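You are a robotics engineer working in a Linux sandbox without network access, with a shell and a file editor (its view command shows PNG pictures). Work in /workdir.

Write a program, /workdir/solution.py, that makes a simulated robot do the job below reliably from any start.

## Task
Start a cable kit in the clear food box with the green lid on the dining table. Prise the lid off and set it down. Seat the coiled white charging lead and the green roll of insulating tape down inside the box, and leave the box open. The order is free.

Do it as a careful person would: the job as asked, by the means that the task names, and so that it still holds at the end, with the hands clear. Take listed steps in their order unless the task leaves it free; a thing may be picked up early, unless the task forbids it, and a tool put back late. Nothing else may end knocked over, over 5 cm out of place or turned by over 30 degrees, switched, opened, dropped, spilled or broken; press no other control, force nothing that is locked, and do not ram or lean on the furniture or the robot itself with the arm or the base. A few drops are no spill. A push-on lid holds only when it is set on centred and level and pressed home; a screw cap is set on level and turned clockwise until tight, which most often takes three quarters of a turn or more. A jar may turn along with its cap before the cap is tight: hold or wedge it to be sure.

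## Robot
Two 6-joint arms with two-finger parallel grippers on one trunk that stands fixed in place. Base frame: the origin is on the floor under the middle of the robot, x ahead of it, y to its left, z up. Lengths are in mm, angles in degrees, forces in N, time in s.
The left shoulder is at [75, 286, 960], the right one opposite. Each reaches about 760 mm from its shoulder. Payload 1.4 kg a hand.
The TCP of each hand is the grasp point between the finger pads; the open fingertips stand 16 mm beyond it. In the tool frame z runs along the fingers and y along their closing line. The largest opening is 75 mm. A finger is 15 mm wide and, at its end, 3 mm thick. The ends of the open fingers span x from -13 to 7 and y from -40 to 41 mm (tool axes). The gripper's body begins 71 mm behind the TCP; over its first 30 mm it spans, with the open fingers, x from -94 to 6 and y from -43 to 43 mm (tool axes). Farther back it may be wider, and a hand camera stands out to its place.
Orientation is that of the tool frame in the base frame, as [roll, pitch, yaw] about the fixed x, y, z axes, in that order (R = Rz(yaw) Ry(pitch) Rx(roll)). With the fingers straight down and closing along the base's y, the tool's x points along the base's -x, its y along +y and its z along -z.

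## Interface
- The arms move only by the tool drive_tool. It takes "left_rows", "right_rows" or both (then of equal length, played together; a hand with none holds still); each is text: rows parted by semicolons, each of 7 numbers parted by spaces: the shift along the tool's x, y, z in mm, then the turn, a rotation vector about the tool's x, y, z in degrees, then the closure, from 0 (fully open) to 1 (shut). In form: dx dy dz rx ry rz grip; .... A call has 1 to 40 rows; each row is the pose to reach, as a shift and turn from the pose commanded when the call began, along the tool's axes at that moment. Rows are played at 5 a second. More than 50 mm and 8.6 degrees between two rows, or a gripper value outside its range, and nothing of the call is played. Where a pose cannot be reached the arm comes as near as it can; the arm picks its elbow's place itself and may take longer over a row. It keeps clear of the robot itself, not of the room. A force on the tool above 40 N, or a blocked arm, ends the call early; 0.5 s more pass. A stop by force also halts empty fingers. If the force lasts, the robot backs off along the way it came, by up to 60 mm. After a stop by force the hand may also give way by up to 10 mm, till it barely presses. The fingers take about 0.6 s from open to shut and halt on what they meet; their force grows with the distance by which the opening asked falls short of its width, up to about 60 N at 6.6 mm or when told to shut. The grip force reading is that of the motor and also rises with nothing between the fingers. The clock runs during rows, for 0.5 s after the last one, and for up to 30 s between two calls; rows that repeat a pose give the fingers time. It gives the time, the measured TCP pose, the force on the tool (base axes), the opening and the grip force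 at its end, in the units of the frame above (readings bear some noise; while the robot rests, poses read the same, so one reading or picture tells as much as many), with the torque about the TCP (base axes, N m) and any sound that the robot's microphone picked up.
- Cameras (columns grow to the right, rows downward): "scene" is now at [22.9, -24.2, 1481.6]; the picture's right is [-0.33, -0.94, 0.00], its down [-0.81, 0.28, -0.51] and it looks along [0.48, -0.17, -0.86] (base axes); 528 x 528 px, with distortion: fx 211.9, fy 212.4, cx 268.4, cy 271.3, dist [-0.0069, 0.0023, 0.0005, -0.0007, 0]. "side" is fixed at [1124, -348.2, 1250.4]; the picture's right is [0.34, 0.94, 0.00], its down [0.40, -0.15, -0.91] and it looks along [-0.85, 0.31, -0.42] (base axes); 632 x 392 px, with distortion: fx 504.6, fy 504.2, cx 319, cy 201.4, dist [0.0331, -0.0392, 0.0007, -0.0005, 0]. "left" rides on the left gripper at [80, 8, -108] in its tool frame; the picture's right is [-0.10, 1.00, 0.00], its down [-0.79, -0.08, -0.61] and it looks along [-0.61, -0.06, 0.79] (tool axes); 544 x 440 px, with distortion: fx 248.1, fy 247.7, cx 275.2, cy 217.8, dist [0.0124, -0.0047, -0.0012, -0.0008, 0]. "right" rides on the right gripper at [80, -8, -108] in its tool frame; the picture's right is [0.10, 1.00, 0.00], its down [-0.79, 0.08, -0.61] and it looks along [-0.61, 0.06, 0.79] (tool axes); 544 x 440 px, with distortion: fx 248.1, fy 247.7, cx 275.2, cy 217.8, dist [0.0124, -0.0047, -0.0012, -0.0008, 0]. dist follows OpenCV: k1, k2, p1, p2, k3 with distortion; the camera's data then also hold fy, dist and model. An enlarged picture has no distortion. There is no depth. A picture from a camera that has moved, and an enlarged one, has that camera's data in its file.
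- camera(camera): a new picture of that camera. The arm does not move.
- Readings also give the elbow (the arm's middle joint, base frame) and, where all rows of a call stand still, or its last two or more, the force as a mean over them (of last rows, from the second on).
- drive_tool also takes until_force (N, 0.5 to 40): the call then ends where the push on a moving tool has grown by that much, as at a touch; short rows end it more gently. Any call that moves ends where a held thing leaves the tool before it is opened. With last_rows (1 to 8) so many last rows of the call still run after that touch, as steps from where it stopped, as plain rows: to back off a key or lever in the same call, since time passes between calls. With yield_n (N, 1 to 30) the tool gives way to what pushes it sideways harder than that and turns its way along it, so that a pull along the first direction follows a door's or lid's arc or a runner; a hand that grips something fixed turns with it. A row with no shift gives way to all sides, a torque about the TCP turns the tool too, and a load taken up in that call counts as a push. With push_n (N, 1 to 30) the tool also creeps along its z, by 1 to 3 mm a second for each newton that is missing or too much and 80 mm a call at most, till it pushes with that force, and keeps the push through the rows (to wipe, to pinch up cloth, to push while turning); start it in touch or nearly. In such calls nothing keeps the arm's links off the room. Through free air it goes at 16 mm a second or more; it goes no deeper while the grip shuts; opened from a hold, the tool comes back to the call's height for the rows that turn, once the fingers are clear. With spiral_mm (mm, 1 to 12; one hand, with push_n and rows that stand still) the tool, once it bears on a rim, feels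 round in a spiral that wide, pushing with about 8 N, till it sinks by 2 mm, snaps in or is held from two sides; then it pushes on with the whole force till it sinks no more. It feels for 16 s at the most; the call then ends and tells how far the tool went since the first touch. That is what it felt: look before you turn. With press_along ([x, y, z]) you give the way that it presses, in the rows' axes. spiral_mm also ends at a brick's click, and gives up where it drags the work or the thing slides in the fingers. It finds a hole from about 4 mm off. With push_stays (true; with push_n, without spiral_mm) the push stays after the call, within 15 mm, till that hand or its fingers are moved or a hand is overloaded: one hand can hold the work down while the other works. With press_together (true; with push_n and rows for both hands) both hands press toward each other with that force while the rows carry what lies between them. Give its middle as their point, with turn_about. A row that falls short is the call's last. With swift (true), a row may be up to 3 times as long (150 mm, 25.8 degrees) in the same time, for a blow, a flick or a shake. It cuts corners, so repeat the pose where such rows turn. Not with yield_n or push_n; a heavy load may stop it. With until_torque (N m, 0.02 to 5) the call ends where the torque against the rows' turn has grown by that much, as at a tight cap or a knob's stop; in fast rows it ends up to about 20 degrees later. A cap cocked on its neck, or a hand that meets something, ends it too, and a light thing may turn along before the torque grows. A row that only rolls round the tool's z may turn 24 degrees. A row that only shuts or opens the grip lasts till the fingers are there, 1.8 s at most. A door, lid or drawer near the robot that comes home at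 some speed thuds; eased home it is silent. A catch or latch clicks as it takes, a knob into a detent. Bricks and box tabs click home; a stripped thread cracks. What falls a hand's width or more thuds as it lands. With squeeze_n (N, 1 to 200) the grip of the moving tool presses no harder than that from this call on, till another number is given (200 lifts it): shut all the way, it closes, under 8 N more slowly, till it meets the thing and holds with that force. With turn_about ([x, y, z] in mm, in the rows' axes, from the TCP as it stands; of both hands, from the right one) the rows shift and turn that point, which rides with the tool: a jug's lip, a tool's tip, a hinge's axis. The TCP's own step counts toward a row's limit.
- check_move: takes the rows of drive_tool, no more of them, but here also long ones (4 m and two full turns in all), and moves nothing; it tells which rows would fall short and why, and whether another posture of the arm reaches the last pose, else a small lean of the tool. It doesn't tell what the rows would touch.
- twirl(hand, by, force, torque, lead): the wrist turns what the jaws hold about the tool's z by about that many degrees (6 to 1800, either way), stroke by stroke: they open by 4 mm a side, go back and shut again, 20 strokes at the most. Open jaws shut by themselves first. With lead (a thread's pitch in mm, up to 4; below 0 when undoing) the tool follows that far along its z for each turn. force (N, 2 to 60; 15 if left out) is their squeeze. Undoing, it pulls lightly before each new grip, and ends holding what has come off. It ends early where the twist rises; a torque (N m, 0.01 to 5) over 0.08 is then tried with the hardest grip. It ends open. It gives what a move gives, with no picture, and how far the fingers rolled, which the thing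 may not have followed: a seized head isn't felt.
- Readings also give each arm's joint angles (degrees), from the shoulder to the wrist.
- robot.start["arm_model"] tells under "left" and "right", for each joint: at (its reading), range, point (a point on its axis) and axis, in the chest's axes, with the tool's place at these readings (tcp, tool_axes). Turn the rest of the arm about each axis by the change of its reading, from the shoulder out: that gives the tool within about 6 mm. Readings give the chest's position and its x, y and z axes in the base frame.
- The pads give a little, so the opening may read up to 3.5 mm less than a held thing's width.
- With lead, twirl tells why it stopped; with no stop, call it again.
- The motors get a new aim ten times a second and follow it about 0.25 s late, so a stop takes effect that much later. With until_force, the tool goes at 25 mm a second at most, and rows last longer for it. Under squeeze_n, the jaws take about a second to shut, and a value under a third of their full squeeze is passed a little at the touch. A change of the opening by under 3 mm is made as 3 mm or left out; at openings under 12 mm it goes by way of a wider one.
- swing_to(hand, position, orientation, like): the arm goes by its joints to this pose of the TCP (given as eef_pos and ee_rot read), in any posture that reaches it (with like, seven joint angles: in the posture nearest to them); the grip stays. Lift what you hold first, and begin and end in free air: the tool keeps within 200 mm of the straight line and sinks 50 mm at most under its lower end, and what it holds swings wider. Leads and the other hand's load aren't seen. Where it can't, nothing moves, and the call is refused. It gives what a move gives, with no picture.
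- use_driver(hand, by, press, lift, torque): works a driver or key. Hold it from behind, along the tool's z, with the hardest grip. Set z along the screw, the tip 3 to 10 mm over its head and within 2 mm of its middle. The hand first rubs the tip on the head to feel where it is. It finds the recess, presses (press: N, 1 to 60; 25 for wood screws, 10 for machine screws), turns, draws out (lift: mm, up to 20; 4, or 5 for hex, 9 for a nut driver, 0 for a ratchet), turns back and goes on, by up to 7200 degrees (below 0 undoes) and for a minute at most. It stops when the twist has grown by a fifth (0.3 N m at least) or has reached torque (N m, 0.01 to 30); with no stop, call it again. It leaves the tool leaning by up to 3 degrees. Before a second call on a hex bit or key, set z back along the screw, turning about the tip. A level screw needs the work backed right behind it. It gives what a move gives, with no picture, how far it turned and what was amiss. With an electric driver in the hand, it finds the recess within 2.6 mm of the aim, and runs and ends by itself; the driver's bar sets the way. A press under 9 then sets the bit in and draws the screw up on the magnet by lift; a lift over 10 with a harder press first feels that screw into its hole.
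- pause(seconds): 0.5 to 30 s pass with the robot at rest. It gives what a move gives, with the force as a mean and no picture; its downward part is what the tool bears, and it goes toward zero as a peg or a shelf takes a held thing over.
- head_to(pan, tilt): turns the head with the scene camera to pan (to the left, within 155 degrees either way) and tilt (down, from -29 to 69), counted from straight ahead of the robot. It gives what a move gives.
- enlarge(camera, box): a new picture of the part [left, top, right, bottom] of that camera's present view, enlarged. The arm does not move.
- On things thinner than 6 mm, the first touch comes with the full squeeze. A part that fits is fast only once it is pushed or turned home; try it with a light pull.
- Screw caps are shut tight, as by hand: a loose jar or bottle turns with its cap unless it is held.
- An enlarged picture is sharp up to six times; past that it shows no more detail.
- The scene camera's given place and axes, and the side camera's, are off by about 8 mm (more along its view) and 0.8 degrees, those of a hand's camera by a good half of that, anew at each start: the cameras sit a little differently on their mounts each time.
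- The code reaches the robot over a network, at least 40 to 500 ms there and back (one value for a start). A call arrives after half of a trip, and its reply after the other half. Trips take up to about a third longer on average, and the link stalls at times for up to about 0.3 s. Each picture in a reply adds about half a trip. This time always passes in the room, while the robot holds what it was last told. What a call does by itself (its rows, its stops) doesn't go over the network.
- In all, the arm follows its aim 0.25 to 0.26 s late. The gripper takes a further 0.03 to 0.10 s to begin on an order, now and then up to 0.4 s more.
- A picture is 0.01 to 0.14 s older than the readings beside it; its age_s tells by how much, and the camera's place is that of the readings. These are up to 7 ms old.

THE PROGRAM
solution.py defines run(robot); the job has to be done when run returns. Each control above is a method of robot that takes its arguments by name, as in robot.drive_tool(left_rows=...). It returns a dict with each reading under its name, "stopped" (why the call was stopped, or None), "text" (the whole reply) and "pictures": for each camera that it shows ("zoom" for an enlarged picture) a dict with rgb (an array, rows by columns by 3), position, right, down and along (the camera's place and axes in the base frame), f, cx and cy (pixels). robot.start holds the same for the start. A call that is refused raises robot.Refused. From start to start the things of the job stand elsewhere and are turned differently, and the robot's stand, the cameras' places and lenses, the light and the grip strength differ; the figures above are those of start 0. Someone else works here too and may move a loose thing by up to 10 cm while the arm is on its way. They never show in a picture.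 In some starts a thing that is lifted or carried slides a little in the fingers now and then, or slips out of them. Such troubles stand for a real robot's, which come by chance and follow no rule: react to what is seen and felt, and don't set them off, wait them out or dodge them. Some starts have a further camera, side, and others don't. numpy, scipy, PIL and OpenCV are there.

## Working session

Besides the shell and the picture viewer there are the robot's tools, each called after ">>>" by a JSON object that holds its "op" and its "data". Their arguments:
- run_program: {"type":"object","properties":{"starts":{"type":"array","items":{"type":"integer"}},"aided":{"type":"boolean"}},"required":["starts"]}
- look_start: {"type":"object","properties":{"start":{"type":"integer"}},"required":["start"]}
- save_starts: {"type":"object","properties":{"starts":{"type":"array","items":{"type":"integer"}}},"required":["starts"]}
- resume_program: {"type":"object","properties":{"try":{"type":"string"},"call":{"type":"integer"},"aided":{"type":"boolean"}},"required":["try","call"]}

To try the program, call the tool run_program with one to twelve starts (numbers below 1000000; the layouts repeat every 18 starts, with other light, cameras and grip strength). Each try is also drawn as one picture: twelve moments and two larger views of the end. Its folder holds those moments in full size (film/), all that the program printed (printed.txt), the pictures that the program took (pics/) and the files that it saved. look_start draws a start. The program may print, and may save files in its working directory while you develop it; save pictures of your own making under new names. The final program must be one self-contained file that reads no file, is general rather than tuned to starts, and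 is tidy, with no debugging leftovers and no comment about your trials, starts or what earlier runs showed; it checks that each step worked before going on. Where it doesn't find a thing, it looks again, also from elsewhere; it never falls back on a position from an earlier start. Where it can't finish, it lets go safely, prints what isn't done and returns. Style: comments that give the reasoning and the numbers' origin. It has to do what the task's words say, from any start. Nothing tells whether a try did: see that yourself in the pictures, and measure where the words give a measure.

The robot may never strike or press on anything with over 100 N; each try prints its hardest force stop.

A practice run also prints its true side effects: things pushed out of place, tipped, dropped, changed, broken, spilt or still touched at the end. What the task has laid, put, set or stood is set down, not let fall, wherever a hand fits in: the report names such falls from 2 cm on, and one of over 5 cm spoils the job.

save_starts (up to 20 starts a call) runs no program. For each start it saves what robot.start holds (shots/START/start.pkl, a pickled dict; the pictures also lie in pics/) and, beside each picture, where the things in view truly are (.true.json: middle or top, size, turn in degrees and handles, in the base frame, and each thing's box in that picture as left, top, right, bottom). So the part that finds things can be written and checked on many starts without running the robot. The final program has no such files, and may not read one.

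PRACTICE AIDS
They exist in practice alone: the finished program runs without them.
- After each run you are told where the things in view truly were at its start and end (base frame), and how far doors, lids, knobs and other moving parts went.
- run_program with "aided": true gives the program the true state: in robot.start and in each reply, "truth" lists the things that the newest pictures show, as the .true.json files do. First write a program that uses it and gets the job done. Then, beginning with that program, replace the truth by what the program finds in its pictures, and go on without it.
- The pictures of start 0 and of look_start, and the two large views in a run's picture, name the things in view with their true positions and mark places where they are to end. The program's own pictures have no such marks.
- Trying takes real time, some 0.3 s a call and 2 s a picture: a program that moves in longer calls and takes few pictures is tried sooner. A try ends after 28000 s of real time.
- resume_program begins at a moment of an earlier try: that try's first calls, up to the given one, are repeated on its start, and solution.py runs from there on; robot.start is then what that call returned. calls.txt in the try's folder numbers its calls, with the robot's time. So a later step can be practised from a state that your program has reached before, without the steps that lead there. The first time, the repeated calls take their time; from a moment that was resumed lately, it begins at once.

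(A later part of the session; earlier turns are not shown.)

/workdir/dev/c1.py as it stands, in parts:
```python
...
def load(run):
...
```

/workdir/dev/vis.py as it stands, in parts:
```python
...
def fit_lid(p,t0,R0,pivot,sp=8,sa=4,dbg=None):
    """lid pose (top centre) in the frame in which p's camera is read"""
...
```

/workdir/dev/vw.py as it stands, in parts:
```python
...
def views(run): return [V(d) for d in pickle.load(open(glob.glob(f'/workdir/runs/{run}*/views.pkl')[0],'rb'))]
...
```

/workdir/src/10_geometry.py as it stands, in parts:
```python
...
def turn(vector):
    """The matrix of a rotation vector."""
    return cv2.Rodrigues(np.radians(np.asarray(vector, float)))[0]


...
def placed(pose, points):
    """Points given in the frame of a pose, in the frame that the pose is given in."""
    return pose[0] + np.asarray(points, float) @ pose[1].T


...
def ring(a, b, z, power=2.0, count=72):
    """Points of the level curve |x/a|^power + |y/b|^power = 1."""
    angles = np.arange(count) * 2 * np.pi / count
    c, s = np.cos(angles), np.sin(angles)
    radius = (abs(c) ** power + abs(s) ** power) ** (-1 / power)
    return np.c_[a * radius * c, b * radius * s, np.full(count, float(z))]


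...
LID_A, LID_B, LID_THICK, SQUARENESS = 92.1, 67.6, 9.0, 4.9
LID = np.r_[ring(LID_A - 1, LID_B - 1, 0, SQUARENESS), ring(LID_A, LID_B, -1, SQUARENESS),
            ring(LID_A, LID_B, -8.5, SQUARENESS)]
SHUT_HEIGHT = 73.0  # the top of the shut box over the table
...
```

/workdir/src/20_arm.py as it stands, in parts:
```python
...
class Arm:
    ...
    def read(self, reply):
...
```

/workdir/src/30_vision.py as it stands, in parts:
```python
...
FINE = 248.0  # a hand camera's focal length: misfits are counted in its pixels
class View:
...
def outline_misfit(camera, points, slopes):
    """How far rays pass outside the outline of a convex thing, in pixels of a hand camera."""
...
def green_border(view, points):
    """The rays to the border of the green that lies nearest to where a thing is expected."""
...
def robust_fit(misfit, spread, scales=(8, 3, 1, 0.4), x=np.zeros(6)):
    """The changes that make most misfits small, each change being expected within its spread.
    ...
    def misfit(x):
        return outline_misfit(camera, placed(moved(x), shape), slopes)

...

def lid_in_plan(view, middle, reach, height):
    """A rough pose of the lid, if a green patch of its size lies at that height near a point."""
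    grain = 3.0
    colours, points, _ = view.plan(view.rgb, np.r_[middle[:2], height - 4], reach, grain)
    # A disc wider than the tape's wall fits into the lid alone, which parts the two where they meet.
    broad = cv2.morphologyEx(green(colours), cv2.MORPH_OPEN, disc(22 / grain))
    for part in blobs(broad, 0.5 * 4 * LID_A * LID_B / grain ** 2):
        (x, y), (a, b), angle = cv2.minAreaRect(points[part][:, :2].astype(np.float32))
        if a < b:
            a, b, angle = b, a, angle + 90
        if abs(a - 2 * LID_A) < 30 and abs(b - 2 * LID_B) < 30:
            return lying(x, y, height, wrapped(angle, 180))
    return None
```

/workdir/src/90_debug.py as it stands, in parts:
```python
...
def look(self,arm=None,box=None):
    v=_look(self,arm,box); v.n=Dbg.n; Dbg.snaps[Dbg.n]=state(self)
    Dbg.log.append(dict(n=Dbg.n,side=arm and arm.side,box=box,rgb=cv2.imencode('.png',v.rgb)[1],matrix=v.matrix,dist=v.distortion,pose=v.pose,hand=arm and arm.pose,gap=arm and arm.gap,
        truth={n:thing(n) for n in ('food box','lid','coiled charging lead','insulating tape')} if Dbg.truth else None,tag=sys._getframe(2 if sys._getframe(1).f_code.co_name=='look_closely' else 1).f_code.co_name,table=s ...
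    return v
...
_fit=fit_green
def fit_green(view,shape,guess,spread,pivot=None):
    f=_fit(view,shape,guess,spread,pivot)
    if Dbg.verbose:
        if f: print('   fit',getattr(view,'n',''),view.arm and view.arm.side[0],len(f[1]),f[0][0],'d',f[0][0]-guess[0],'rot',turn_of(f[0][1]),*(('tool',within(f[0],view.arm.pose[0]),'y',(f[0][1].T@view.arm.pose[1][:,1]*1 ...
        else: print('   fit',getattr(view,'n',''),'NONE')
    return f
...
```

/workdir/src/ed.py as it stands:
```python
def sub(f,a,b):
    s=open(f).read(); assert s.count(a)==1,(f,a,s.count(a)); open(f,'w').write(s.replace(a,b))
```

```bash
cd /workdir/src; cat 90_debug.py x20.py x26.py ed.py; cat ../dev/l5.py ../dev/vw.py ../dev/r15.py
```

```text
# ---- debug layer
import pickle,sys,time
np.set_printoptions(precision=1,suppress=True,linewidth=170)
class Dbg: last=None; truth=None; n=0; verbose=True; log=[]; body=None; snaps={}
def thing(n):
    t=[t for t in Dbg.truth if t['name']==n and 'centre' in t and t['centre'][0]<790]
    return t[0] if t else Dbg.known.get(n)
Dbg.known={}; Dbg.said={}
def tr():
    if not Dbg.truth: return ''
    o=[]
    for n,k in (('food box','box'),('lid','lid'),('coiled charging lead','coil'),('insulating tape','tape')):
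        t=thing(n)
        if t:
            s=f"{k} {[int(round(v)) for v in t['centre']]} y{t['yaw']:.0f} t{t['tilt']}"
            if Dbg.said.get(k)!=s: o.append(s)
            Dbg.said[k]=s; Dbg.known[n]=t
    return ' | '.join(o)
_call=Body.call
def call(self,name,**a):
    r=_call(self,name,**a); Dbg.n+=1; Dbg.body=self; Dbg.last=r if 'left_eef_pos' in r else Dbg.last
    if r.get('truth'): Dbg.truth=r['truth']
    t=tr()
    if name=='drive_tool' and (Dbg.verbose or (t and Dbg.verbose is not None) or r.get('heard') or r['stopped']):
        s=' ; '.join(f"{arm.side[0]} {arm.pose[0]} F{np.array(r[arm.side+'_wrist_force']).round().astype(int)} g{arm.gap:.0f}" for arm in self.arms if arm.side+'_rows' in a)
        print(f'[{Dbg.n}]',s,r['stopped'] or '',r.get('heard') or '',t)
    elif t and Dbg.verbose is not None: print(f'[{Dbg.n}]',name,t)
    if 'short' in r['text'] or 'reach' in r['text']: print('   TEXT',r['text'][:300])
    if Dbg.n-1 in Dbg.snaps or True:
        pass
    return r
Body.call=call
def state(b): return dict(q=[a.q.copy() for a in b.arms],table=b.table,head=b.head_error.copy(),arms=[(a.offset.copy(),a.mount.copy(),a.command.copy(),a.gap_command) for a in b.arms])
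_play=Body.play
def play(self,*a,**k):
    r=_play(self,*a,**k); Dbg.snaps[Dbg.n]=state(self); return r
Body.play=play
_look=Body.look
def look(self,arm=None,box=None):
    v=_look(self,arm,box); v.n=Dbg.n; Dbg.snaps[Dbg.n]=state(self)
    Dbg.log.append(dict(n=Dbg.n,side=arm and arm.side,box=box,rgb=cv2.imencode('.png',v.rgb)[1],matrix=v.matrix,dist=v.distortion,pose=v.pose,hand=arm and arm.pose,gap=arm and arm.gap,
        truth={n:thing(n) for n in ('food box','lid','coiled charging lead','insulating tape')} if Dbg.truth else None,tag=sys._getframe(2 if sys._getframe(1).f_code.co_name=='look_closely' else 1).f_code.co_name,table=self.table))
    return v
Body.look=look
_fit=fit_green
def fit_green(view,shape,guess,spread,pivot=None):
    f=_fit(view,shape,guess,spread,pivot)
    if Dbg.verbose:
        if f: print('   fit',getattr(view,'n',''),view.arm and view.arm.side[0],len(f[1]),f[0][0],'d',f[0][0]-guess[0],'rot',turn_of(f[0][1]),*(('tool',within(f[0],view.arm.pose[0]),'y',(f[0][1].T@view.arm.pose[1][:,1]*100).round()) if view.arm else ()))
        else: print('   fit',getattr(view,'n',''),'NONE')
    return f
_adjust=adjust
def adjust(body,lid,s):
    t=time.process_time(); r=_adjust(body,lid,s); print('adjust',len(s),r[0][0],round(yaw_of(r[0]),1),'worst %.2f'%r[1],body.left.offset,body.right.offset,body.head_error,body.left.mount,body.right.mount,'%.1fs'%(time.process_time()-t)); return r
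def side(body,X,w=90):
    p=Dbg.start['pictures']['side']; d=np.array(X,float)-p['position']; z=d@p['along']; u,v=p['cx']+p['f']*(d@p['right'])/z,p['cy']+p['f']*(d@p['down'])/z
    h=w*392/632; u=np.clip(u,w,632-w); v=np.clip(v,h,392-h)
    body.call('enlarge',camera='side',box=[int(u-w),int(v-h),int(u+w),int(v+h)])
def begin(robot,resume=None):
    Dbg.truth=robot.start.get('truth'); Dbg.start=robot.start
    if resume:
        run,n=resume; st,snaps=pickle.load(open(f'/workdir/runs/{run}/state.pkl','rb')); Dbg.start=st
        class R: start={**st,**{k:v for k,v in robot.start.items() if k not in('arm_model','chest position','chest axes')}}
        body=Body(R); body.robot=robot; s=snaps[max(k for k in snaps if k<=n)]; Dbg.n=n; Dbg.snaps={k:v for k,v in snaps.items() if k<=n}
        body.table=s['table']; body.head_error=s['head']
        for a,(o,m,c,g) in zip(body.arms,s['arms']): a.offset,a.mount,a.command,a.gap_command=o,m,c,g
    else: body=Body(robot)
    print(tr()); return body
def finish():
    st=dict(Dbg.start); st['pictures']={k:{a:b for a,b in p.items() if a!='rgb'} for k,p in st['pictures'].items()}
    pickle.dump((st,Dbg.snaps),open('state.pkl','wb')); pickle.dump(Dbg.log,open('views.pkl','wb'))
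def true_pose(n,dz=0):
    t=thing(n); return lying(*(np.array(t['centre'],float)+[0,0,dz]),t['yaw']+90*('lead' in n))
def snap(body,arm):
    if 'side' in Dbg.start['pictures'] and Dbg.snaps_on: side(body,arm.pose[0]+arm.pose[1][:,2]*50,110)
Dbg.snap=staticmethod(snap); Dbg.snaps_on=True
def true_things():
    return {TAPE:true_pose('insulating tape',9.5),COIL:true_pose('coiled charging lead',11)}
def true_things_cal(body,shift):
    t=true_things(); return {TAPE:(t[TAPE][0]+shift,t[TAPE][1]),Kind('c',52,52,22):(t[COIL][0]+shift,t[COIL][1])}
def probe(body,S,lid):
    if not Dbg.probing: return
    f=(_fit(body.look(S),LID,lid,[8]*3+[4]*3,S.pose[0]) or (lid,))[0]; d=np.array([0,S.sign*(S.gap/2+3),0])
    u,l=within(f,placed(S.pose,TIP_CORNER-d)),within(f,placed(S.pose,TIP_CORNER+d)); z=f[1].T@S.pose[1]
    print(f"   g{S.gap:.1f} G{Dbg.last[S.side+'_grasp_force']} up {u[0]:.0f},{abs(u[1]):.1f},{u[2]:.1f} low {l[0]:.1f},{abs(l[1]):.1f},{l[2]:.1f} lead {np.degrees(np.arcsin(-z[1,1])):.1f} nz {abs(z[1,2]):.2f} p {np.degrees(np.arcsin(-z[2,2])):.0f} z{S.pose[0][2]:.0f}",np.array(Dbg.last[S.side+'_wrist_force']).round().astype(int),np.array(Dbg.last[body.other(S).side+'_wrist_force']).round().astype(int),f"y{thing('food box')['yaw']:.0f},{thing('lid')['yaw']:.0f} t{thing('food box')['tilt']},{thing('lid')['tilt']}" if Dbg.truth else '',body.sounds)
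Dbg.probe=staticmethod(probe); Dbg.probing=True
# full job with tracing
def traced(name,fmt=None):
    f=globals()[name]
    def g(*a,**k):
        t=time.process_time(); s=Dbg.n
        show=lambda x: x.side if isinstance(x,Arm) else x.name if isinstance(x,Kind) else '('+' '.join(map(show,x))+')' if isinstance(x,tuple) else str(x.round()) if isinstance(x,np.ndarray) and x.ndim==1 else f'{x:.0f}' if isinstance(x,(float,int,np.floating,np.integer)) else ''
        print(f'>> [{s}]',name,*map(show,a)); r=f(*a,**k); print(f'<< [{Dbg.n}]',name,show(r),tr()); return r
    globals()[name]=g
for n in ('prise','take_lid_off','pack','slide'): traced(n)
_survey=Scene.survey
def survey(self):
    Dbg.scene=self; _survey(self); Dbg.scenes[Dbg.n]=dict(poses={k.name:p for k,p in self.poses.items()},covered=self.covered,sealed=self.sealed,nearest=self.nearest)
    print(f'[{Dbg.n}] SEEN',' '.join(f'{k.name} {p[0].round().astype(int)} {wrapped(yaw_of(p),180):.0f}' for k,p in self.poses.items()))
Scene.survey=survey; Dbg.scenes={}
_fe=fit_edges
def fit_edges(view,kind,guess,spread,reach=10):
    p,s=_fe(view,kind,guess,spread,reach); Dbg.fits.append((view.n,kind.name,guess,p,s))
    if s<0.55: print(f'   fit {view.n} {kind.name} {s:.2f}',p[0]-guess[0])
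    return p,s
Dbg.fits=[]
_run=run; _Body=Body; _cm=calibrate_mounts; _cal=calibrate; _Scene=Scene
RESUME=None
def run(robot):
    global Body,calibrate_mounts,calibrate,Scene
    body=begin(robot,RESUME); Dbg.verbose=None
    Body=lambda r: body
    if RESUME:
        scenes=pickle.load(open(f'/workdir/runs/{RESUME[0]}/scenes.pkl','rb'))[0]; Dbg.scenes={k:v for k,v in scenes.items() if k<=RESUME[1]}; st=scenes[min(k for k in scenes if k>=RESUME[1])]
        calibrate=lambda b:st['poses']['lid']
        def Scene(b,l):
            s=_Scene(b,l); s.poses={k:st['poses'][k.name] for k in (LID_KIND,BOX,COIL,TAPE)}; s.covered,s.sealed,s.nearest=st['covered'],st['sealed'],st['nearest']; return s
    try: _run(robot)
    finally: finish(); pickle.dump((Dbg.scenes,Dbg.fits),open('scenes.pkl','wb'))
RES=('061_start17',98)
def rel(body,arm,tag):
    v=body.look(arm,[200,120,350,270]); b,l=thing('food box'),thing('lid')
    print(f"{tag:14}",arm.pose[0],f'g{arm.gap:.1f}','box',b['centre'],b['yaw'],'t',b['tilt'],b['foot_top_z'],'lid',l['centre'],l['yaw'],'t',l['tilt'],l['foot_top_z'],body.sounds)
def run(robot):
    body=begin(robot,RES); Dbg.verbose=None
    sc=pickle.load(open(f'/workdir/runs/{RES[0]}/scenes.pkl','rb'))[0]; lid=sc[RES[1]]['poses']['lid']
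    arm=body.right; heading=90
    try:
      for depth,dz in ((0,0),(0,-3),(0,4),(2,0)):
        print('--- out',depth,'dz',dz)
        arm.gap_command=PINCH_GAP
        body.go({arm:pinch_pose(arm,lid,heading,30,0)},20)
        body.go({arm:pinch_pose(arm,lid,heading,14,0)},15,exact=True)
        lid=lid_from_hand(body,arm,lid); lid=lying(*lid[0],yaw_of(lid))
        body.go({arm:pinch_pose(arm,lid,heading,14,0)},15,exact=True)
        lid=lid_from_hand(body,arm,lid); print('lid',lid[0],turn_of(lid[1]))
        body.go({arm:pinch_pose(arm,lid,heading,depth,dz)},4,exact=True); rel(body,arm,'in'); print('goal',pinch_pose(arm,lid,heading,depth,dz)[0])
        body.grip({arm:0}); rel(body,arm,'shut')
        for up in (10,20,35):
            body.go({arm:pinch_pose(arm,lid,heading,depth+2*up/55,up)},6); rel(body,arm,f'up {up}')
        body.go({arm:pinch_pose(arm,lid,heading,depth+1,dz)},5); body.grip({arm:PINCH_GAP}); rel(body,arm,'open')
        body.go({arm:pinch_pose(arm,lid,heading,30,0)},8)
    finally: finish()
def sub(f,a,b):
    s=open(f).read(); assert s.count(a)==1,(f,a,s.count(a)); open(f,'w').write(s.replace(a,b))
exec(open('/workdir/dev/r11.py').read().split("if __name__")[0])
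ims=[]
for run in sys.argv[1:]:
    sc=pickle.load(open(f'/workdir/runs/{run}/scenes.pkl','rb'))[0]; last=None
    for v in views(run):
        if v.tag!='lid_from_hand': last=None if v.tag=='survey' else last; continue
        if v.n>112: break
        guess=last or sc[max(k for k in sc if k<=v.n)]['poses']['lid']
        slopes=green_border(v,placed(guess,LID)); cam=v.pose; pivot=v.d['hand'][0]
        def moved(x):
            s=turn(x[3:]); return pivot+s@(guess[0]-pivot)+x[:3],s@guess[1]
        mis=lambda x: outline_misfit(cam,placed(moved(x),LID),slopes)
        x=robust_fit(mis,np.array([4]*3+[1.5]*3)); d=mis(x); last=moved(x)
        print(run,v.n,v.arm,len(d),'agree %.2f in %.2f out %.2f'%((abs(d)<1.2).mean(),(d<-1.2).mean(),(d>1.2).mean()),x,last[0],turn_of(last[1]))
        if run=='061_start17' and v.n>60:
            im=draw(v,LID_KIND,last); px=v.pixels(placed(cam,np.c_[slopes,np.ones(len(slopes))]*100))
            for p,e in zip(px,d): cv2.circle(im,tuple(p.round().astype(int)),1,(0,0,255) if abs(e)<1.2 else (255,0,255),-1)
            ims.append(label(im[:300,100:340],v.n))
show('t',ims,5,380)
exec(open('/workdir/dev/off.py').read())
class V(View):
    def __init__(s,d):
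        s.__dict__.update(d=d,rgb=cv2.imdecode(d['rgb'],1),matrix=d['matrix'],distortion=d['dist'],focal=d['matrix'][0,0],arm=d['side'],n=d['n'],truth=d['truth'],tag=d['tag'],table=d['table'],box=d['box'])
    @property
    def pose(s): return s.d['pose']
def views(run): return [V(d) for d in pickle.load(open(glob.glob(f'/workdir/runs/{run}*/views.pkl')[0],'rb'))]
def show(name,ims,cols,w=None):
    if w: ims=[cv2.resize(i,(w,int(i.shape[0]*w/i.shape[1])),interpolation=cv2.INTER_AREA) for i in ims]
    H=max(i.shape[0] for i in ims); W=max(i.shape[1] for i in ims)
    ims=[np.pad(i if i.ndim==3 else np.dstack([i]*3),((0,H-i.shape[0]),(0,W-i.shape[1]),(0,0))) for i in ims]; ims+=[ims[0]*0]*(-len(ims)%cols)
    cv2.imwrite(f'/workdir/pics/{name}.png',np.vstack([np.hstack(ims[i:i+cols]) for i in range(0,len(ims),cols)])[...,::-1])
def label(im,t):
    im=np.ascontiguousarray(im); cv2.putText(im,str(t),(3,16),0,.55,(255,0,255),2); return im
exec(open('/workdir/dev/r11.py').read().split("if __name__")[0])
# r15.py RUN first last cols : views with fits drawn
K={k.name:k for k in (COIL,TAPE,BOX,LID_KIND)}
fits=pickle.load(open(glob.glob(f'/workdir/runs/{sys.argv[1]}*/scenes.pkl')[0],'rb'))[1]
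ims=[]
sel=set()
for a in sys.argv[3:]:
    r=[int(x) for x in a.split('-')]; sel|=set(range(r[0],r[-1]+1))
for v in views(sys.argv[1]):
    if v.n in sel and (v.box is not None or v.arm):
        im=v.rgb.copy()
        for n,k,g,p,s in fits:
            if n==v.n: im=draw(v,K[k],p,im,(255,0,0) if s>.55 else (0,0,255))
        ims.append(label(im,f'{v.n} {v.tag}'))
show('t',ims,int(sys.argv[2]),480)
```

```bash
cd /workdir/dev; cat off.py; sed -n 1,40p r11.py; ls ../runs | tail -30; python3 l5.py 061_start17
```

```text
import glob,pickle,sys,json
for f in sorted(glob.glob('/workdir/src/[1-8]*.py')): exec(compile(open(f).read(),f,'exec'))
np.set_printoptions(precision=1,suppress=True,linewidth=170)
def start(n): return pickle.load(open(f'/workdir/shots/{n}/start.pkl','rb'))
def body_of(n):
    class R: pass
    R.start=start(n); return Body(R)
exec(open('/workdir/dev/vw.py').read())
import time
NM={TAPE:'insulating tape',COIL:'coiled charging lead',BOX:'food box'}
def tp(v,k):
    t=v.truth[NM[k]]; return lying(*t['centre'][:2],760+k.height,t['yaw']+90*(k is COIL))
def draw(v,k,pose,im=None,col=(255,0,0)):
    im=v.rgb.copy() if im is None else im
    cv2.polylines(im,[(cv2.convexHull(v.pixels(placed(pose,k.shape)).astype(np.float32))*16).astype(np.int32)],True,col,1,cv2.LINE_AA,4); return im
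def crop(v,im,pose,r=90):
    u,w=np.clip(v.pixels(pose[0]-8*UP).astype(int),0,500); im=np.pad(im,((r,r+100),(r,r+100),(0,0))); return im[w:w+2*r,u:u+2*r]
if __name__=='__main__':
  ims=[]
  for s in range(18,30):
    vs=views(f'048_start{s}'); o=[]
    for k in (TAPE,COIL):
        t0=time.time(); f=spot(vs[0],k,np.array([560,0,760+k.height]),480); t=tp(vs[0],k)
        o.append(' '.join(f'{c:.3f}@{length(p[0]-t[0]):.0f}' for c,p in f[:3])+' %.1fs'%(time.time()-t0))
    print(s,' | '.join(o))
    o=[]
    for v,k in zip(vs[1:],[TAPE,COIL]*3):
        t=tp(v,k); f=spot(v,k,t[0]+[10,-10,0],50)
        if not f: o.append('none'); continue
        p,sh=fit_edges(v,k,f[0][1],[8,8,10 if v.arm else 1,3 if v.arm else .5,3 if v.arm else .5,15])
        o.append(f'{f[0][0]:.2f} {length(p[0]-f[0][1][0]):.0f} {sh:.2f}'+(f' y{wrapped(yaw_of(p)-yaw_of(t),180):.0f}' if k is COIL else ''))
        ims.append(label(crop(v,draw(v,k,p),p),s))
    print('    ',' | '.join(o))
  show('t',ims,12)
048_start26
048_start27
048_start28
048_start29
049_start0
050_start0
051_start0
052_start0
052_start5
053_start0
054_start0
054_start21
054_start23
054_start5
055_start23
056_start0
056_start15
056_start17
056_start5
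057_start5
058_start5
059_start15
060_start15
061_start17
061_start37
061_start38
061_start39
061_start40
061_start42
062_start17
061_start17 36 left 208 agree 0.95 in 0.00 out 0.05 [-1.7  2.  -2.4 -0.2 -0.3 -0.3] [529.8   8.9 835.2] [-0.2 -0.3  0.3]
061_start17 40 left 194 agree 0.98 in 0.00 out 0.02 [-1.1 -0.5 -1.  -0.  -0.3  0.2] [529.    8.5 834.5] [-0.2 -0.6  0.4]
061_start17 43 left 161 agree 0.99 in 0.00 out 0.01 [-0.4 -0.6 -0.7 -0.1 -0.1  0.2] [528.9   8.1 833.9] [-0.3 -0.6  0.6]
061_start17 66 right 237 agree 0.52 in 0.43 out 0.05 [-0.6 -0.3 -1.2  0.3  0.1 -0. ] [531.9   6.7 836.4] [0.3 0.1 3.5]
061_start17 69 right 257 agree 0.35 in 0.28 out 0.37 [-0.6  2.2  7.7  0.5  0.1  0.2] [530.8   9.1 845.1] [0.8 0.2 3.7]
061_start17 77 right 236 agree 0.53 in 0.42 out 0.06 [-0.4 -0.5 -1.2  0.3  0.1 -0.1] [532.1   6.6 836.5] [0.3 0.1 3.5]
061_start17 81 right 253 agree 0.36 in 0.27 out 0.37 [-0.7  2.1  7.2  0.5  0.1  0.2] [531.    8.9 844.7] [0.9 0.2 3.7]
061_start17 89 right 236 agree 0.53 in 0.41 out 0.06 [-0.6 -0.4 -1.3  0.3  0.2 -0. ] [531.8   6.7 836.1] [0.3 0.2 3.5]
061_start17 92 right 255 agree 0.36 in 0.27 out 0.37 [-0.5  2.   7.7  0.5  0.   0.2] [531.    8.8 844.9] [0.8 0.2 3.7]
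061_start17 100 right 240 agree 0.54 in 0.41 out 0.05 [-0.6 -0.3 -1.2  0.2  0.2 -0. ] [531.9   6.7 836.1] [0.2 0.2 3.5]
061_start17 104 right 247 agree 0.49 in 0.49 out 0.03 [ 0.2 -0.2 -0.3  0.1 -0.2 -0. ] [532.2   6.5 835.9] [ 0.3 -0.   3.5]
061_start17 108 right 255 agree 0.89 in 0.01 out 0.10 [-0.6  1.2  0.6 -2.7 -0.3  0.2] [531.4   7.5 832.3] [-2.4 -0.2  3.7]
```

View /workdir/pics/t.png

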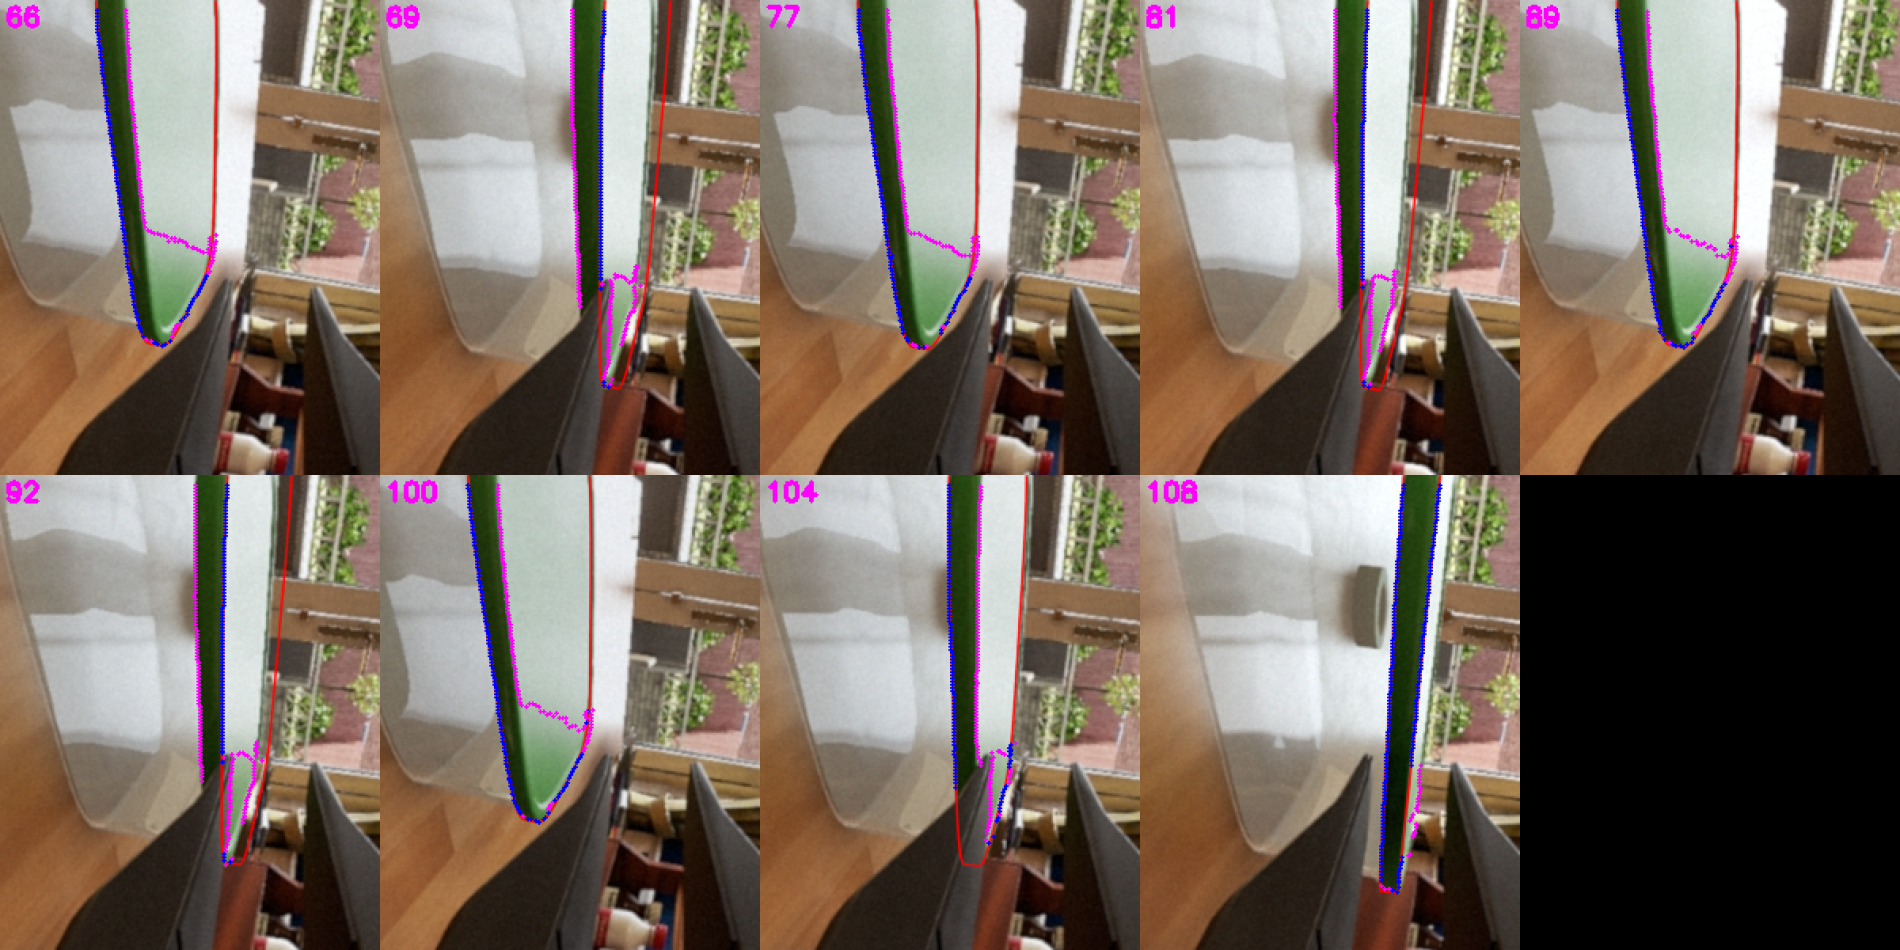

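```bash
cd /workdir/src; cp -r /workdir/src /workdir/src_bak_1445; python3 - <<'E'
from ed import sub
import re
s=open('30_vision.py').read()
a=s.index('def fit_green'); b=s.index('def lid_in_plan')
s=s[:a]+'''def fit_lid(view, guess, spread, pivot=None):
    """Fits the lid to its outline, beginning at a guess; `spread` tells how far that may be off in
    shift and in turn about a pivot. Gives the pose and the rays on its outline, or None."""
    slopes = green_border(view, placed(guess, LID))
    if slopes is None:
        return None
    camera, pivot = view.pose, guess[0] if pivot is None else pivot

    def moved(x):
        spin = turn(x[3:])
        return pivot + spin @ (guess[0] - pivot) + x[:3], spin @ guess[1]

    def whole(x):
        return outline_misfit(camera, placed(moved(x), LID), slopes)

    def skirt(x):  # a window's glare can wash the colour out of the top
        return np.maximum(whole(x), -outline_misfit(camera, placed(moved(x), LID_TOP), slopes))

    near = max(0.4, min(1.2, 1.5 * FINE / view.focal))
    fits = [(misfit, robust_fit(misfit, np.array(spread, float))) for misfit in (whole, skirt)]
    shares = [np.mean(abs(misfit(x)) < near) for misfit, x in fits]
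    x = fits[int(shares[1] > shares[0] + 0.02)][1]
    rays = slopes[abs(whole(x)) < near]
    return (moved(x), rays) if max(shares) >= 0.4 and len(rays) >= 20 else None


'''+s[b:]
open('30_vision.py','w').write(s)
sub('10_geometry.py','''LID = np.r_[ring(LID_A - 1, LID_B - 1, 0, SQUARENESS), ring(LID_A, LID_B, -1, SQUARENESS),
            ring(LID_A, LID_B, -8.5, SQUARENESS)]''','''LID_TOP = ring(LID_A - 1, LID_B - 1, 0, SQUARENESS)
LID = np.r_[LID_TOP, ring(LID_A, LID_B, -1, SQUARENESS), ring(LID_A, LID_B, -8.5, SQUARENESS)]''')
for f in ('40_calibration.py','50_prise.py','55_lid.py'):
    s=open(f).read(); s=re.sub(r'fit_green\((body\.look\(arm\)|view), LID, ',r'fit_lid(\1, ',s); open(f,'w').write(s)
s=open('90_debug.py').read()
s=s.replace('_fit=fit_green','_fit=fit_lid').replace('def fit_green(view,shape,guess,spread,pivot=None):','def fit_lid(view,guess,spread,pivot=None):').replace('_fit(view,shape,guess','_fit(view,guess').replace('_fit(body.look(S),LID,','_fit(body.look(S),')
open('90_debug.py','w').write(s)
E
grep -n "fit_green\|fit_lid" [1-9]*.py x20.py
cat > ../dev/l6.py <<'E'
exec(open('/workdir/dev/r11.py').read().split("if __name__")[0])
for run in sys.argv[1:]:
    sc=pickle.load(open(f'/workdir/runs/{run}/scenes.pkl','rb'))[0]; last=None
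    for v in views(run):
        if v.tag!='lid_from_hand': last=None if v.tag=='survey' else last; continue
        if v.n>112: break
        guess=last or sc[max(k for k in sc if k<=v.n)]['poses']['lid']
        slopes=green_border(v,placed(guess,LID)); cam=v.pose; pivot=v.d['hand'][0]
        def moved(x):
            s=turn(x[3:]); return pivot+s@(guess[0]-pivot)+x[:3],s@guess[1]
        whole=lambda x: outline_misfit(cam,placed(moved(x),LID),slopes)
        skirt=lambda x: np.maximum(whole(x),-outline_misfit(cam,placed(moved(x),LID_TOP),slopes))
        o=''
        for m in (whole,skirt):
            x=robust_fit(m,np.array([4]*3+[1.5]*3)); o+=' | %.2f %s'%((abs(m(x))<1.2).mean(),x)
        t=time.time(); last=fit_lid(v,guess,[4]*3+[1.5]*3,pivot)[0]
        print(run[4:],v.n,v.arm[0],o,last[0],'%.1fs'%(time.time()-t))
E
cd ../dev; python3 l6.py 061_start17 061_start37 061_start38 061_start39 061_start40 061_start42
```

```text
30_vision.py:153:def fit_lid(view, guess, spread, pivot=None):
40_calibration.py:82:    fit = fit_lid(view, rough, [30, 30, 30, 0.5, 0.5, 10])
40_calibration.py:132:                fit = fit_lid(view, lid, [15] * 3 + [5] * 3, arm.pose[0])
50_prise.py:64:    fit = fit_lid(body.look(arm), lid, [4] * 3 + [1.5] * 3, arm.pose[0])
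55_lid.py:53:    fit = fit_lid(body.look(arm), chain(arm.pose, expected), [4] * 3 + [6] * 3, arm.pose[0])
90_debug.py:45:_fit=fit_lid
90_debug.py:46:def fit_lid(view,guess,spread,pivot=None):
start17 36 l  | 0.95 [-1.7  2.  -2.4 -0.2 -0.3 -0.3] | 0.95 [-1.7  2.  -2.4 -0.2 -0.3 -0.3] [529.8   8.9 835.2] 0.2s
start17 40 l  | 0.98 [-1.1 -0.5 -1.  -0.  -0.3  0.2] | 0.98 [-1.1 -0.5 -1.  -0.  -0.3  0.2] [529.    8.5 834.5] 0.2s
start17 43 l  | 0.99 [-0.4 -0.6 -0.7 -0.1 -0.1  0.2] | 0.99 [-0.4 -0.6 -0.7 -0.1 -0.1  0.2] [528.9   8.1 833.9] 0.1s
start17 66 r  | 0.52 [-0.6 -0.3 -1.2  0.3  0.1 -0. ] | 0.80 [-0.5 -0.9 -0.6  0.2  0.2  0.1] [531.7   6.  836.7] 0.3s
start17 69 r  | 0.35 [-0.8  2.3  7.4  0.4  0.1  0.3] | 0.82 [ 0.3 -0.3 -0.2  0.1 -0.4 -0. ] [532.2   5.7 836.7] 0.3s
start17 77 r  | 0.53 [-0.4 -0.5 -1.2  0.3  0.1 -0.1] | 0.83 [-0.4 -1.1 -0.6  0.2  0.2 -0. ] [532.    5.9 836.8] 0.3s
start17 81 r  | 0.35 [-0.6  2.   7.   0.5  0.1  0.2] | 0.84 [ 0.3 -0.2 -0.7  0.  -0.3  0. ] [532.4   5.7 836.1] 0.3s
start17 89 r  | 0.53 [-0.6 -0.4 -1.3  0.3  0.2 -0. ] | 0.82 [-0.4 -1.  -0.7  0.1  0.3 -0. ] [531.9   5.8 836.4] 0.4s
start17 92 r  | 0.36 [-0.4  1.9  7.5  0.5 -0.   0.2] | 0.85 [ 0.4 -0.  -0.2  0.1 -0.4 -0. ] [532.4   5.8 836.4] 0.3s
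start17 100 r  | 0.54 [-0.6 -0.3 -1.2  0.2  0.2 -0. ] | 0.81 [-0.6 -0.9 -0.7  0.1  0.3  0.1] [531.5   5.9 836.4] 0.3s
start17 104 r  | 0.49 [ 0.2 -0.3 -0.6  0.1 -0.2 -0. ] | 0.83 [ 0.3 -0.2 -0.7  0.2 -0.2 -0.1] [532.1   5.8 836. ] 0.3s
start17 108 r  | 0.89 [-0.6  1.3  0.5 -2.7 -0.3  0.2] | 0.92 [-0.2 -0.1 -0.5  0.4 -0.2  0.1] [531.7   5.7 836. ] 0.3s
start37 36 l  | 0.99 [ 0.2  4.6 -3.6 -0.4 -0.2 -0.8] | 0.99 [-0.1  4.6 -3.4 -0.3 -0.2 -0.7] [533.2   0.4 835.9] 0.2s
start37 39 l  | 0.99 [-0.3 -0.2 -1.2 -0.2 -0.3 -0.1] | 0.99 [-0.3 -0.2 -1.2 -0.2 -0.3 -0.1] [532.7   0.  835.4] 0.2s
start37 43 l  | 0.99 [-0.4  0.1 -0.3 -0.1 -0.1  0.2] | 0.99 [-0.4  0.1 -0.3 -0.1 -0.1  0.2] [532.6   0.4 835.4] 0.1s
start37 67 l  | 1.00 [-0.5  2.  -2.3 -1.  -0.6 -0.4] | 1.00 [-0.5  2.  -2.3 -1.  -0.6 -0.4] [534.7  -3.  838.6] 0.1s
start37 70 l  | 0.86 [-0.4 -0.  -0.6 -0.  -0.1 -0.2] | 0.87 [-0.4 -0.  -0.7 -0.  -0.1 -0.2] [534.  -3. 838.] 0.2s
start37 74 l  | 0.97 [-0.4  2.1 -0.1 -0.   0.  -0.2] | 0.97 [-0.4  2.1 -0.1 -0.   0.  -0.2] [533.3  -1.  838. ] 0.2s
start38 36 l  | 1.00 [-4.1  3.4 -2.3 -0.4 -0.2 -0.4] | 1.00 [-4.1  3.4 -2.3 -0.4 -0.2 -0.4] [464.1 -53.6 835.9] 0.2s
start38 39 l  | 0.98 [-0.9  0.3 -0.7 -0.2 -0.1  0.2] | 0.98 [-0.9  0.3 -0.7 -0.2 -0.1  0.2] [463.6 -53.1 835.7] 0.2s
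start38 43 l  | 0.99 [-0.9 -0.7 -0.3 -0.  -0.1  0.2] | 0.99 [-0.9 -0.7 -0.3 -0.  -0.1  0.2] [463.  -53.6 835.6] 0.1s
start38 69 l  | 1.00 [-1.6  1.  -2.7 -0.6 -0.3 -0.6] | 1.00 [-1.5  1.1 -2.7 -0.6 -0.3 -0.6] [467.2 -57.4 835.8] 0.2s
start38 73 l  | 0.99 [-0.2  0.3 -0.1 -0.  -0.2  0. ] | 0.99 [-0.2  0.3 -0.1 -0.  -0.2  0. ] [467.2 -57.1 835.8] 0.1s
start38 76 l  | 0.98 [-0.5  1.9  0.2 -0.  -0.2 -0.2] | 0.98 [-0.5  1.9  0.2 -0.  -0.2 -0.2] [466.3 -55.2 836. ] 0.2s
start39 36 l  | 1.00 [-2.5  2.7 -1.4 -0.2 -0.5  0.1] | 1.00 [-2.6  2.7 -1.4 -0.2 -0.5  0.1] [523.9 -46.9 835.2] 0.2s
start39 40 l  | 0.99 [-2.1 -0.8 -0.3 -0.  -0.3  0.3] | 0.99 [-2.1 -0.8 -0.3 -0.  -0.3  0.3] [522.4 -47.4 835.2] 0.1s
start39 44 l  | 1.00 [-0.8 -0.1  0.  -0.1 -0.1  0.3] | 1.00 [-0.8 -0.1  0.  -0.1 -0.1  0.3] [522.  -47.3 835.4] 0.1s
start39 67 l  | 1.00 [-1.4  0.6 -2.2 -0.7 -0.4 -0.5] | 1.00 [-1.4  0.6 -2.2 -0.7 -0.4 -0.5] [523.8 -50.3 834.9] 0.2s
start39 70 l  | 0.97 [-0.   0.3 -0.2 -0.2 -0.4 -0. ] | 0.97 [-0.   0.3 -0.2 -0.2 -0.4 -0. ] [523.9 -50.1 835.1] 0.1s
start39 74 l  | 0.86 [-0.3  1.9  0.3 -0.  -0.1 -0.2] | 0.86 [-0.3  1.9  0.3 -0.  -0.1 -0.2] [523.2 -48.2 835.5] 0.2s
start40 36 r  | 1.00 [-3.6 -3.8 -2.1  0.6 -0.6  0.7] | 1.00 [-3.6 -3.8 -2.1  0.6 -0.6  0.7] [528.8  43.7 835.8] 0.2s
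start40 40 r  | 1.00 [-0.7 -0.5 -0.7  0.2 -0.3 -0.1] | 1.00 [-0.7 -0.5 -0.6  0.2 -0.3 -0.1] [528.2  43.2 835.9] 0.1s
start40 44 r  | 0.97 [ 0.2 -0.3 -0.5  0.2 -0.   0.2] | 0.97 [ 0.1 -0.3 -0.5  0.2 -0.   0.2] [528.   43.1 835.7] 0.2s
start40 64 l  | 1.00 [-1.3  1.2 -1.6 -0.7 -0.4 -0.8] | 1.00 [-1.3  1.2 -1.6 -0.7 -0.4 -0.8] [530.4  49.1 836.1] 0.1s
start40 67 l  | 0.99 [-0.5  0.  -0.5  0.1 -0.2 -0.1] | 0.99 [-0.5  0.  -0.5  0.1 -0.2 -0.1] [529.7  49.1 835.4] 0.1s
start40 71 l  | 0.98 [-0.6  2.6  0.7  0.2  0.  -0.3] | 0.98 [-0.6  2.6  0.7  0.2  0.  -0.3] [528.8  51.6 835.9] 0.2s
start42 36 r  | 1.00 [-4.3 -2.2 -2.5  0.5  0.3  0.7] | 1.00 [-4.3 -2.2 -2.5  0.5  0.3  0.7] [520.2  55.7 834.5] 0.1s
start42 40 r  | 0.99 [-0.6 -0.6 -1.2  0.4 -0.2 -0.2] | 0.99 [-0.6 -0.6 -1.2  0.4 -0.2 -0.3] [520.1  54.9 834.1] 0.2s
start42 44 r  | 0.99 [ 0.   0.1 -0.6  0.2 -0.1  0. ] | 0.99 [ 0.   0.1 -0.6  0.2 -0.1  0. ] [520.1  55.  833.8] 0.2s
start42 69 l  | 1.00 [-0.4  1.2  0.2 -0.7  0.2  0.2] | 1.00 [-0.4  1.2  0.2 -0.7  0.2  0.2] [524.5  58.9 837.9] 0.1s
start42 72 l  | 0.98 [-1.1  0.1 -0.2 -0.1 -0.1 -0.2] | 0.98 [-1.1  0.1 -0.2 -0.1 -0.1 -0.2] [523.1  58.9 837.8] 0.2s
start42 76 l  | 0.93 [ 0.   1.8  0.9  0.1 -0.3 -0. ] | 0.93 [ 0.   1.8  0.9  0.1 -0.3 -0. ] [523.   60.7 838.6] 0.2s
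```

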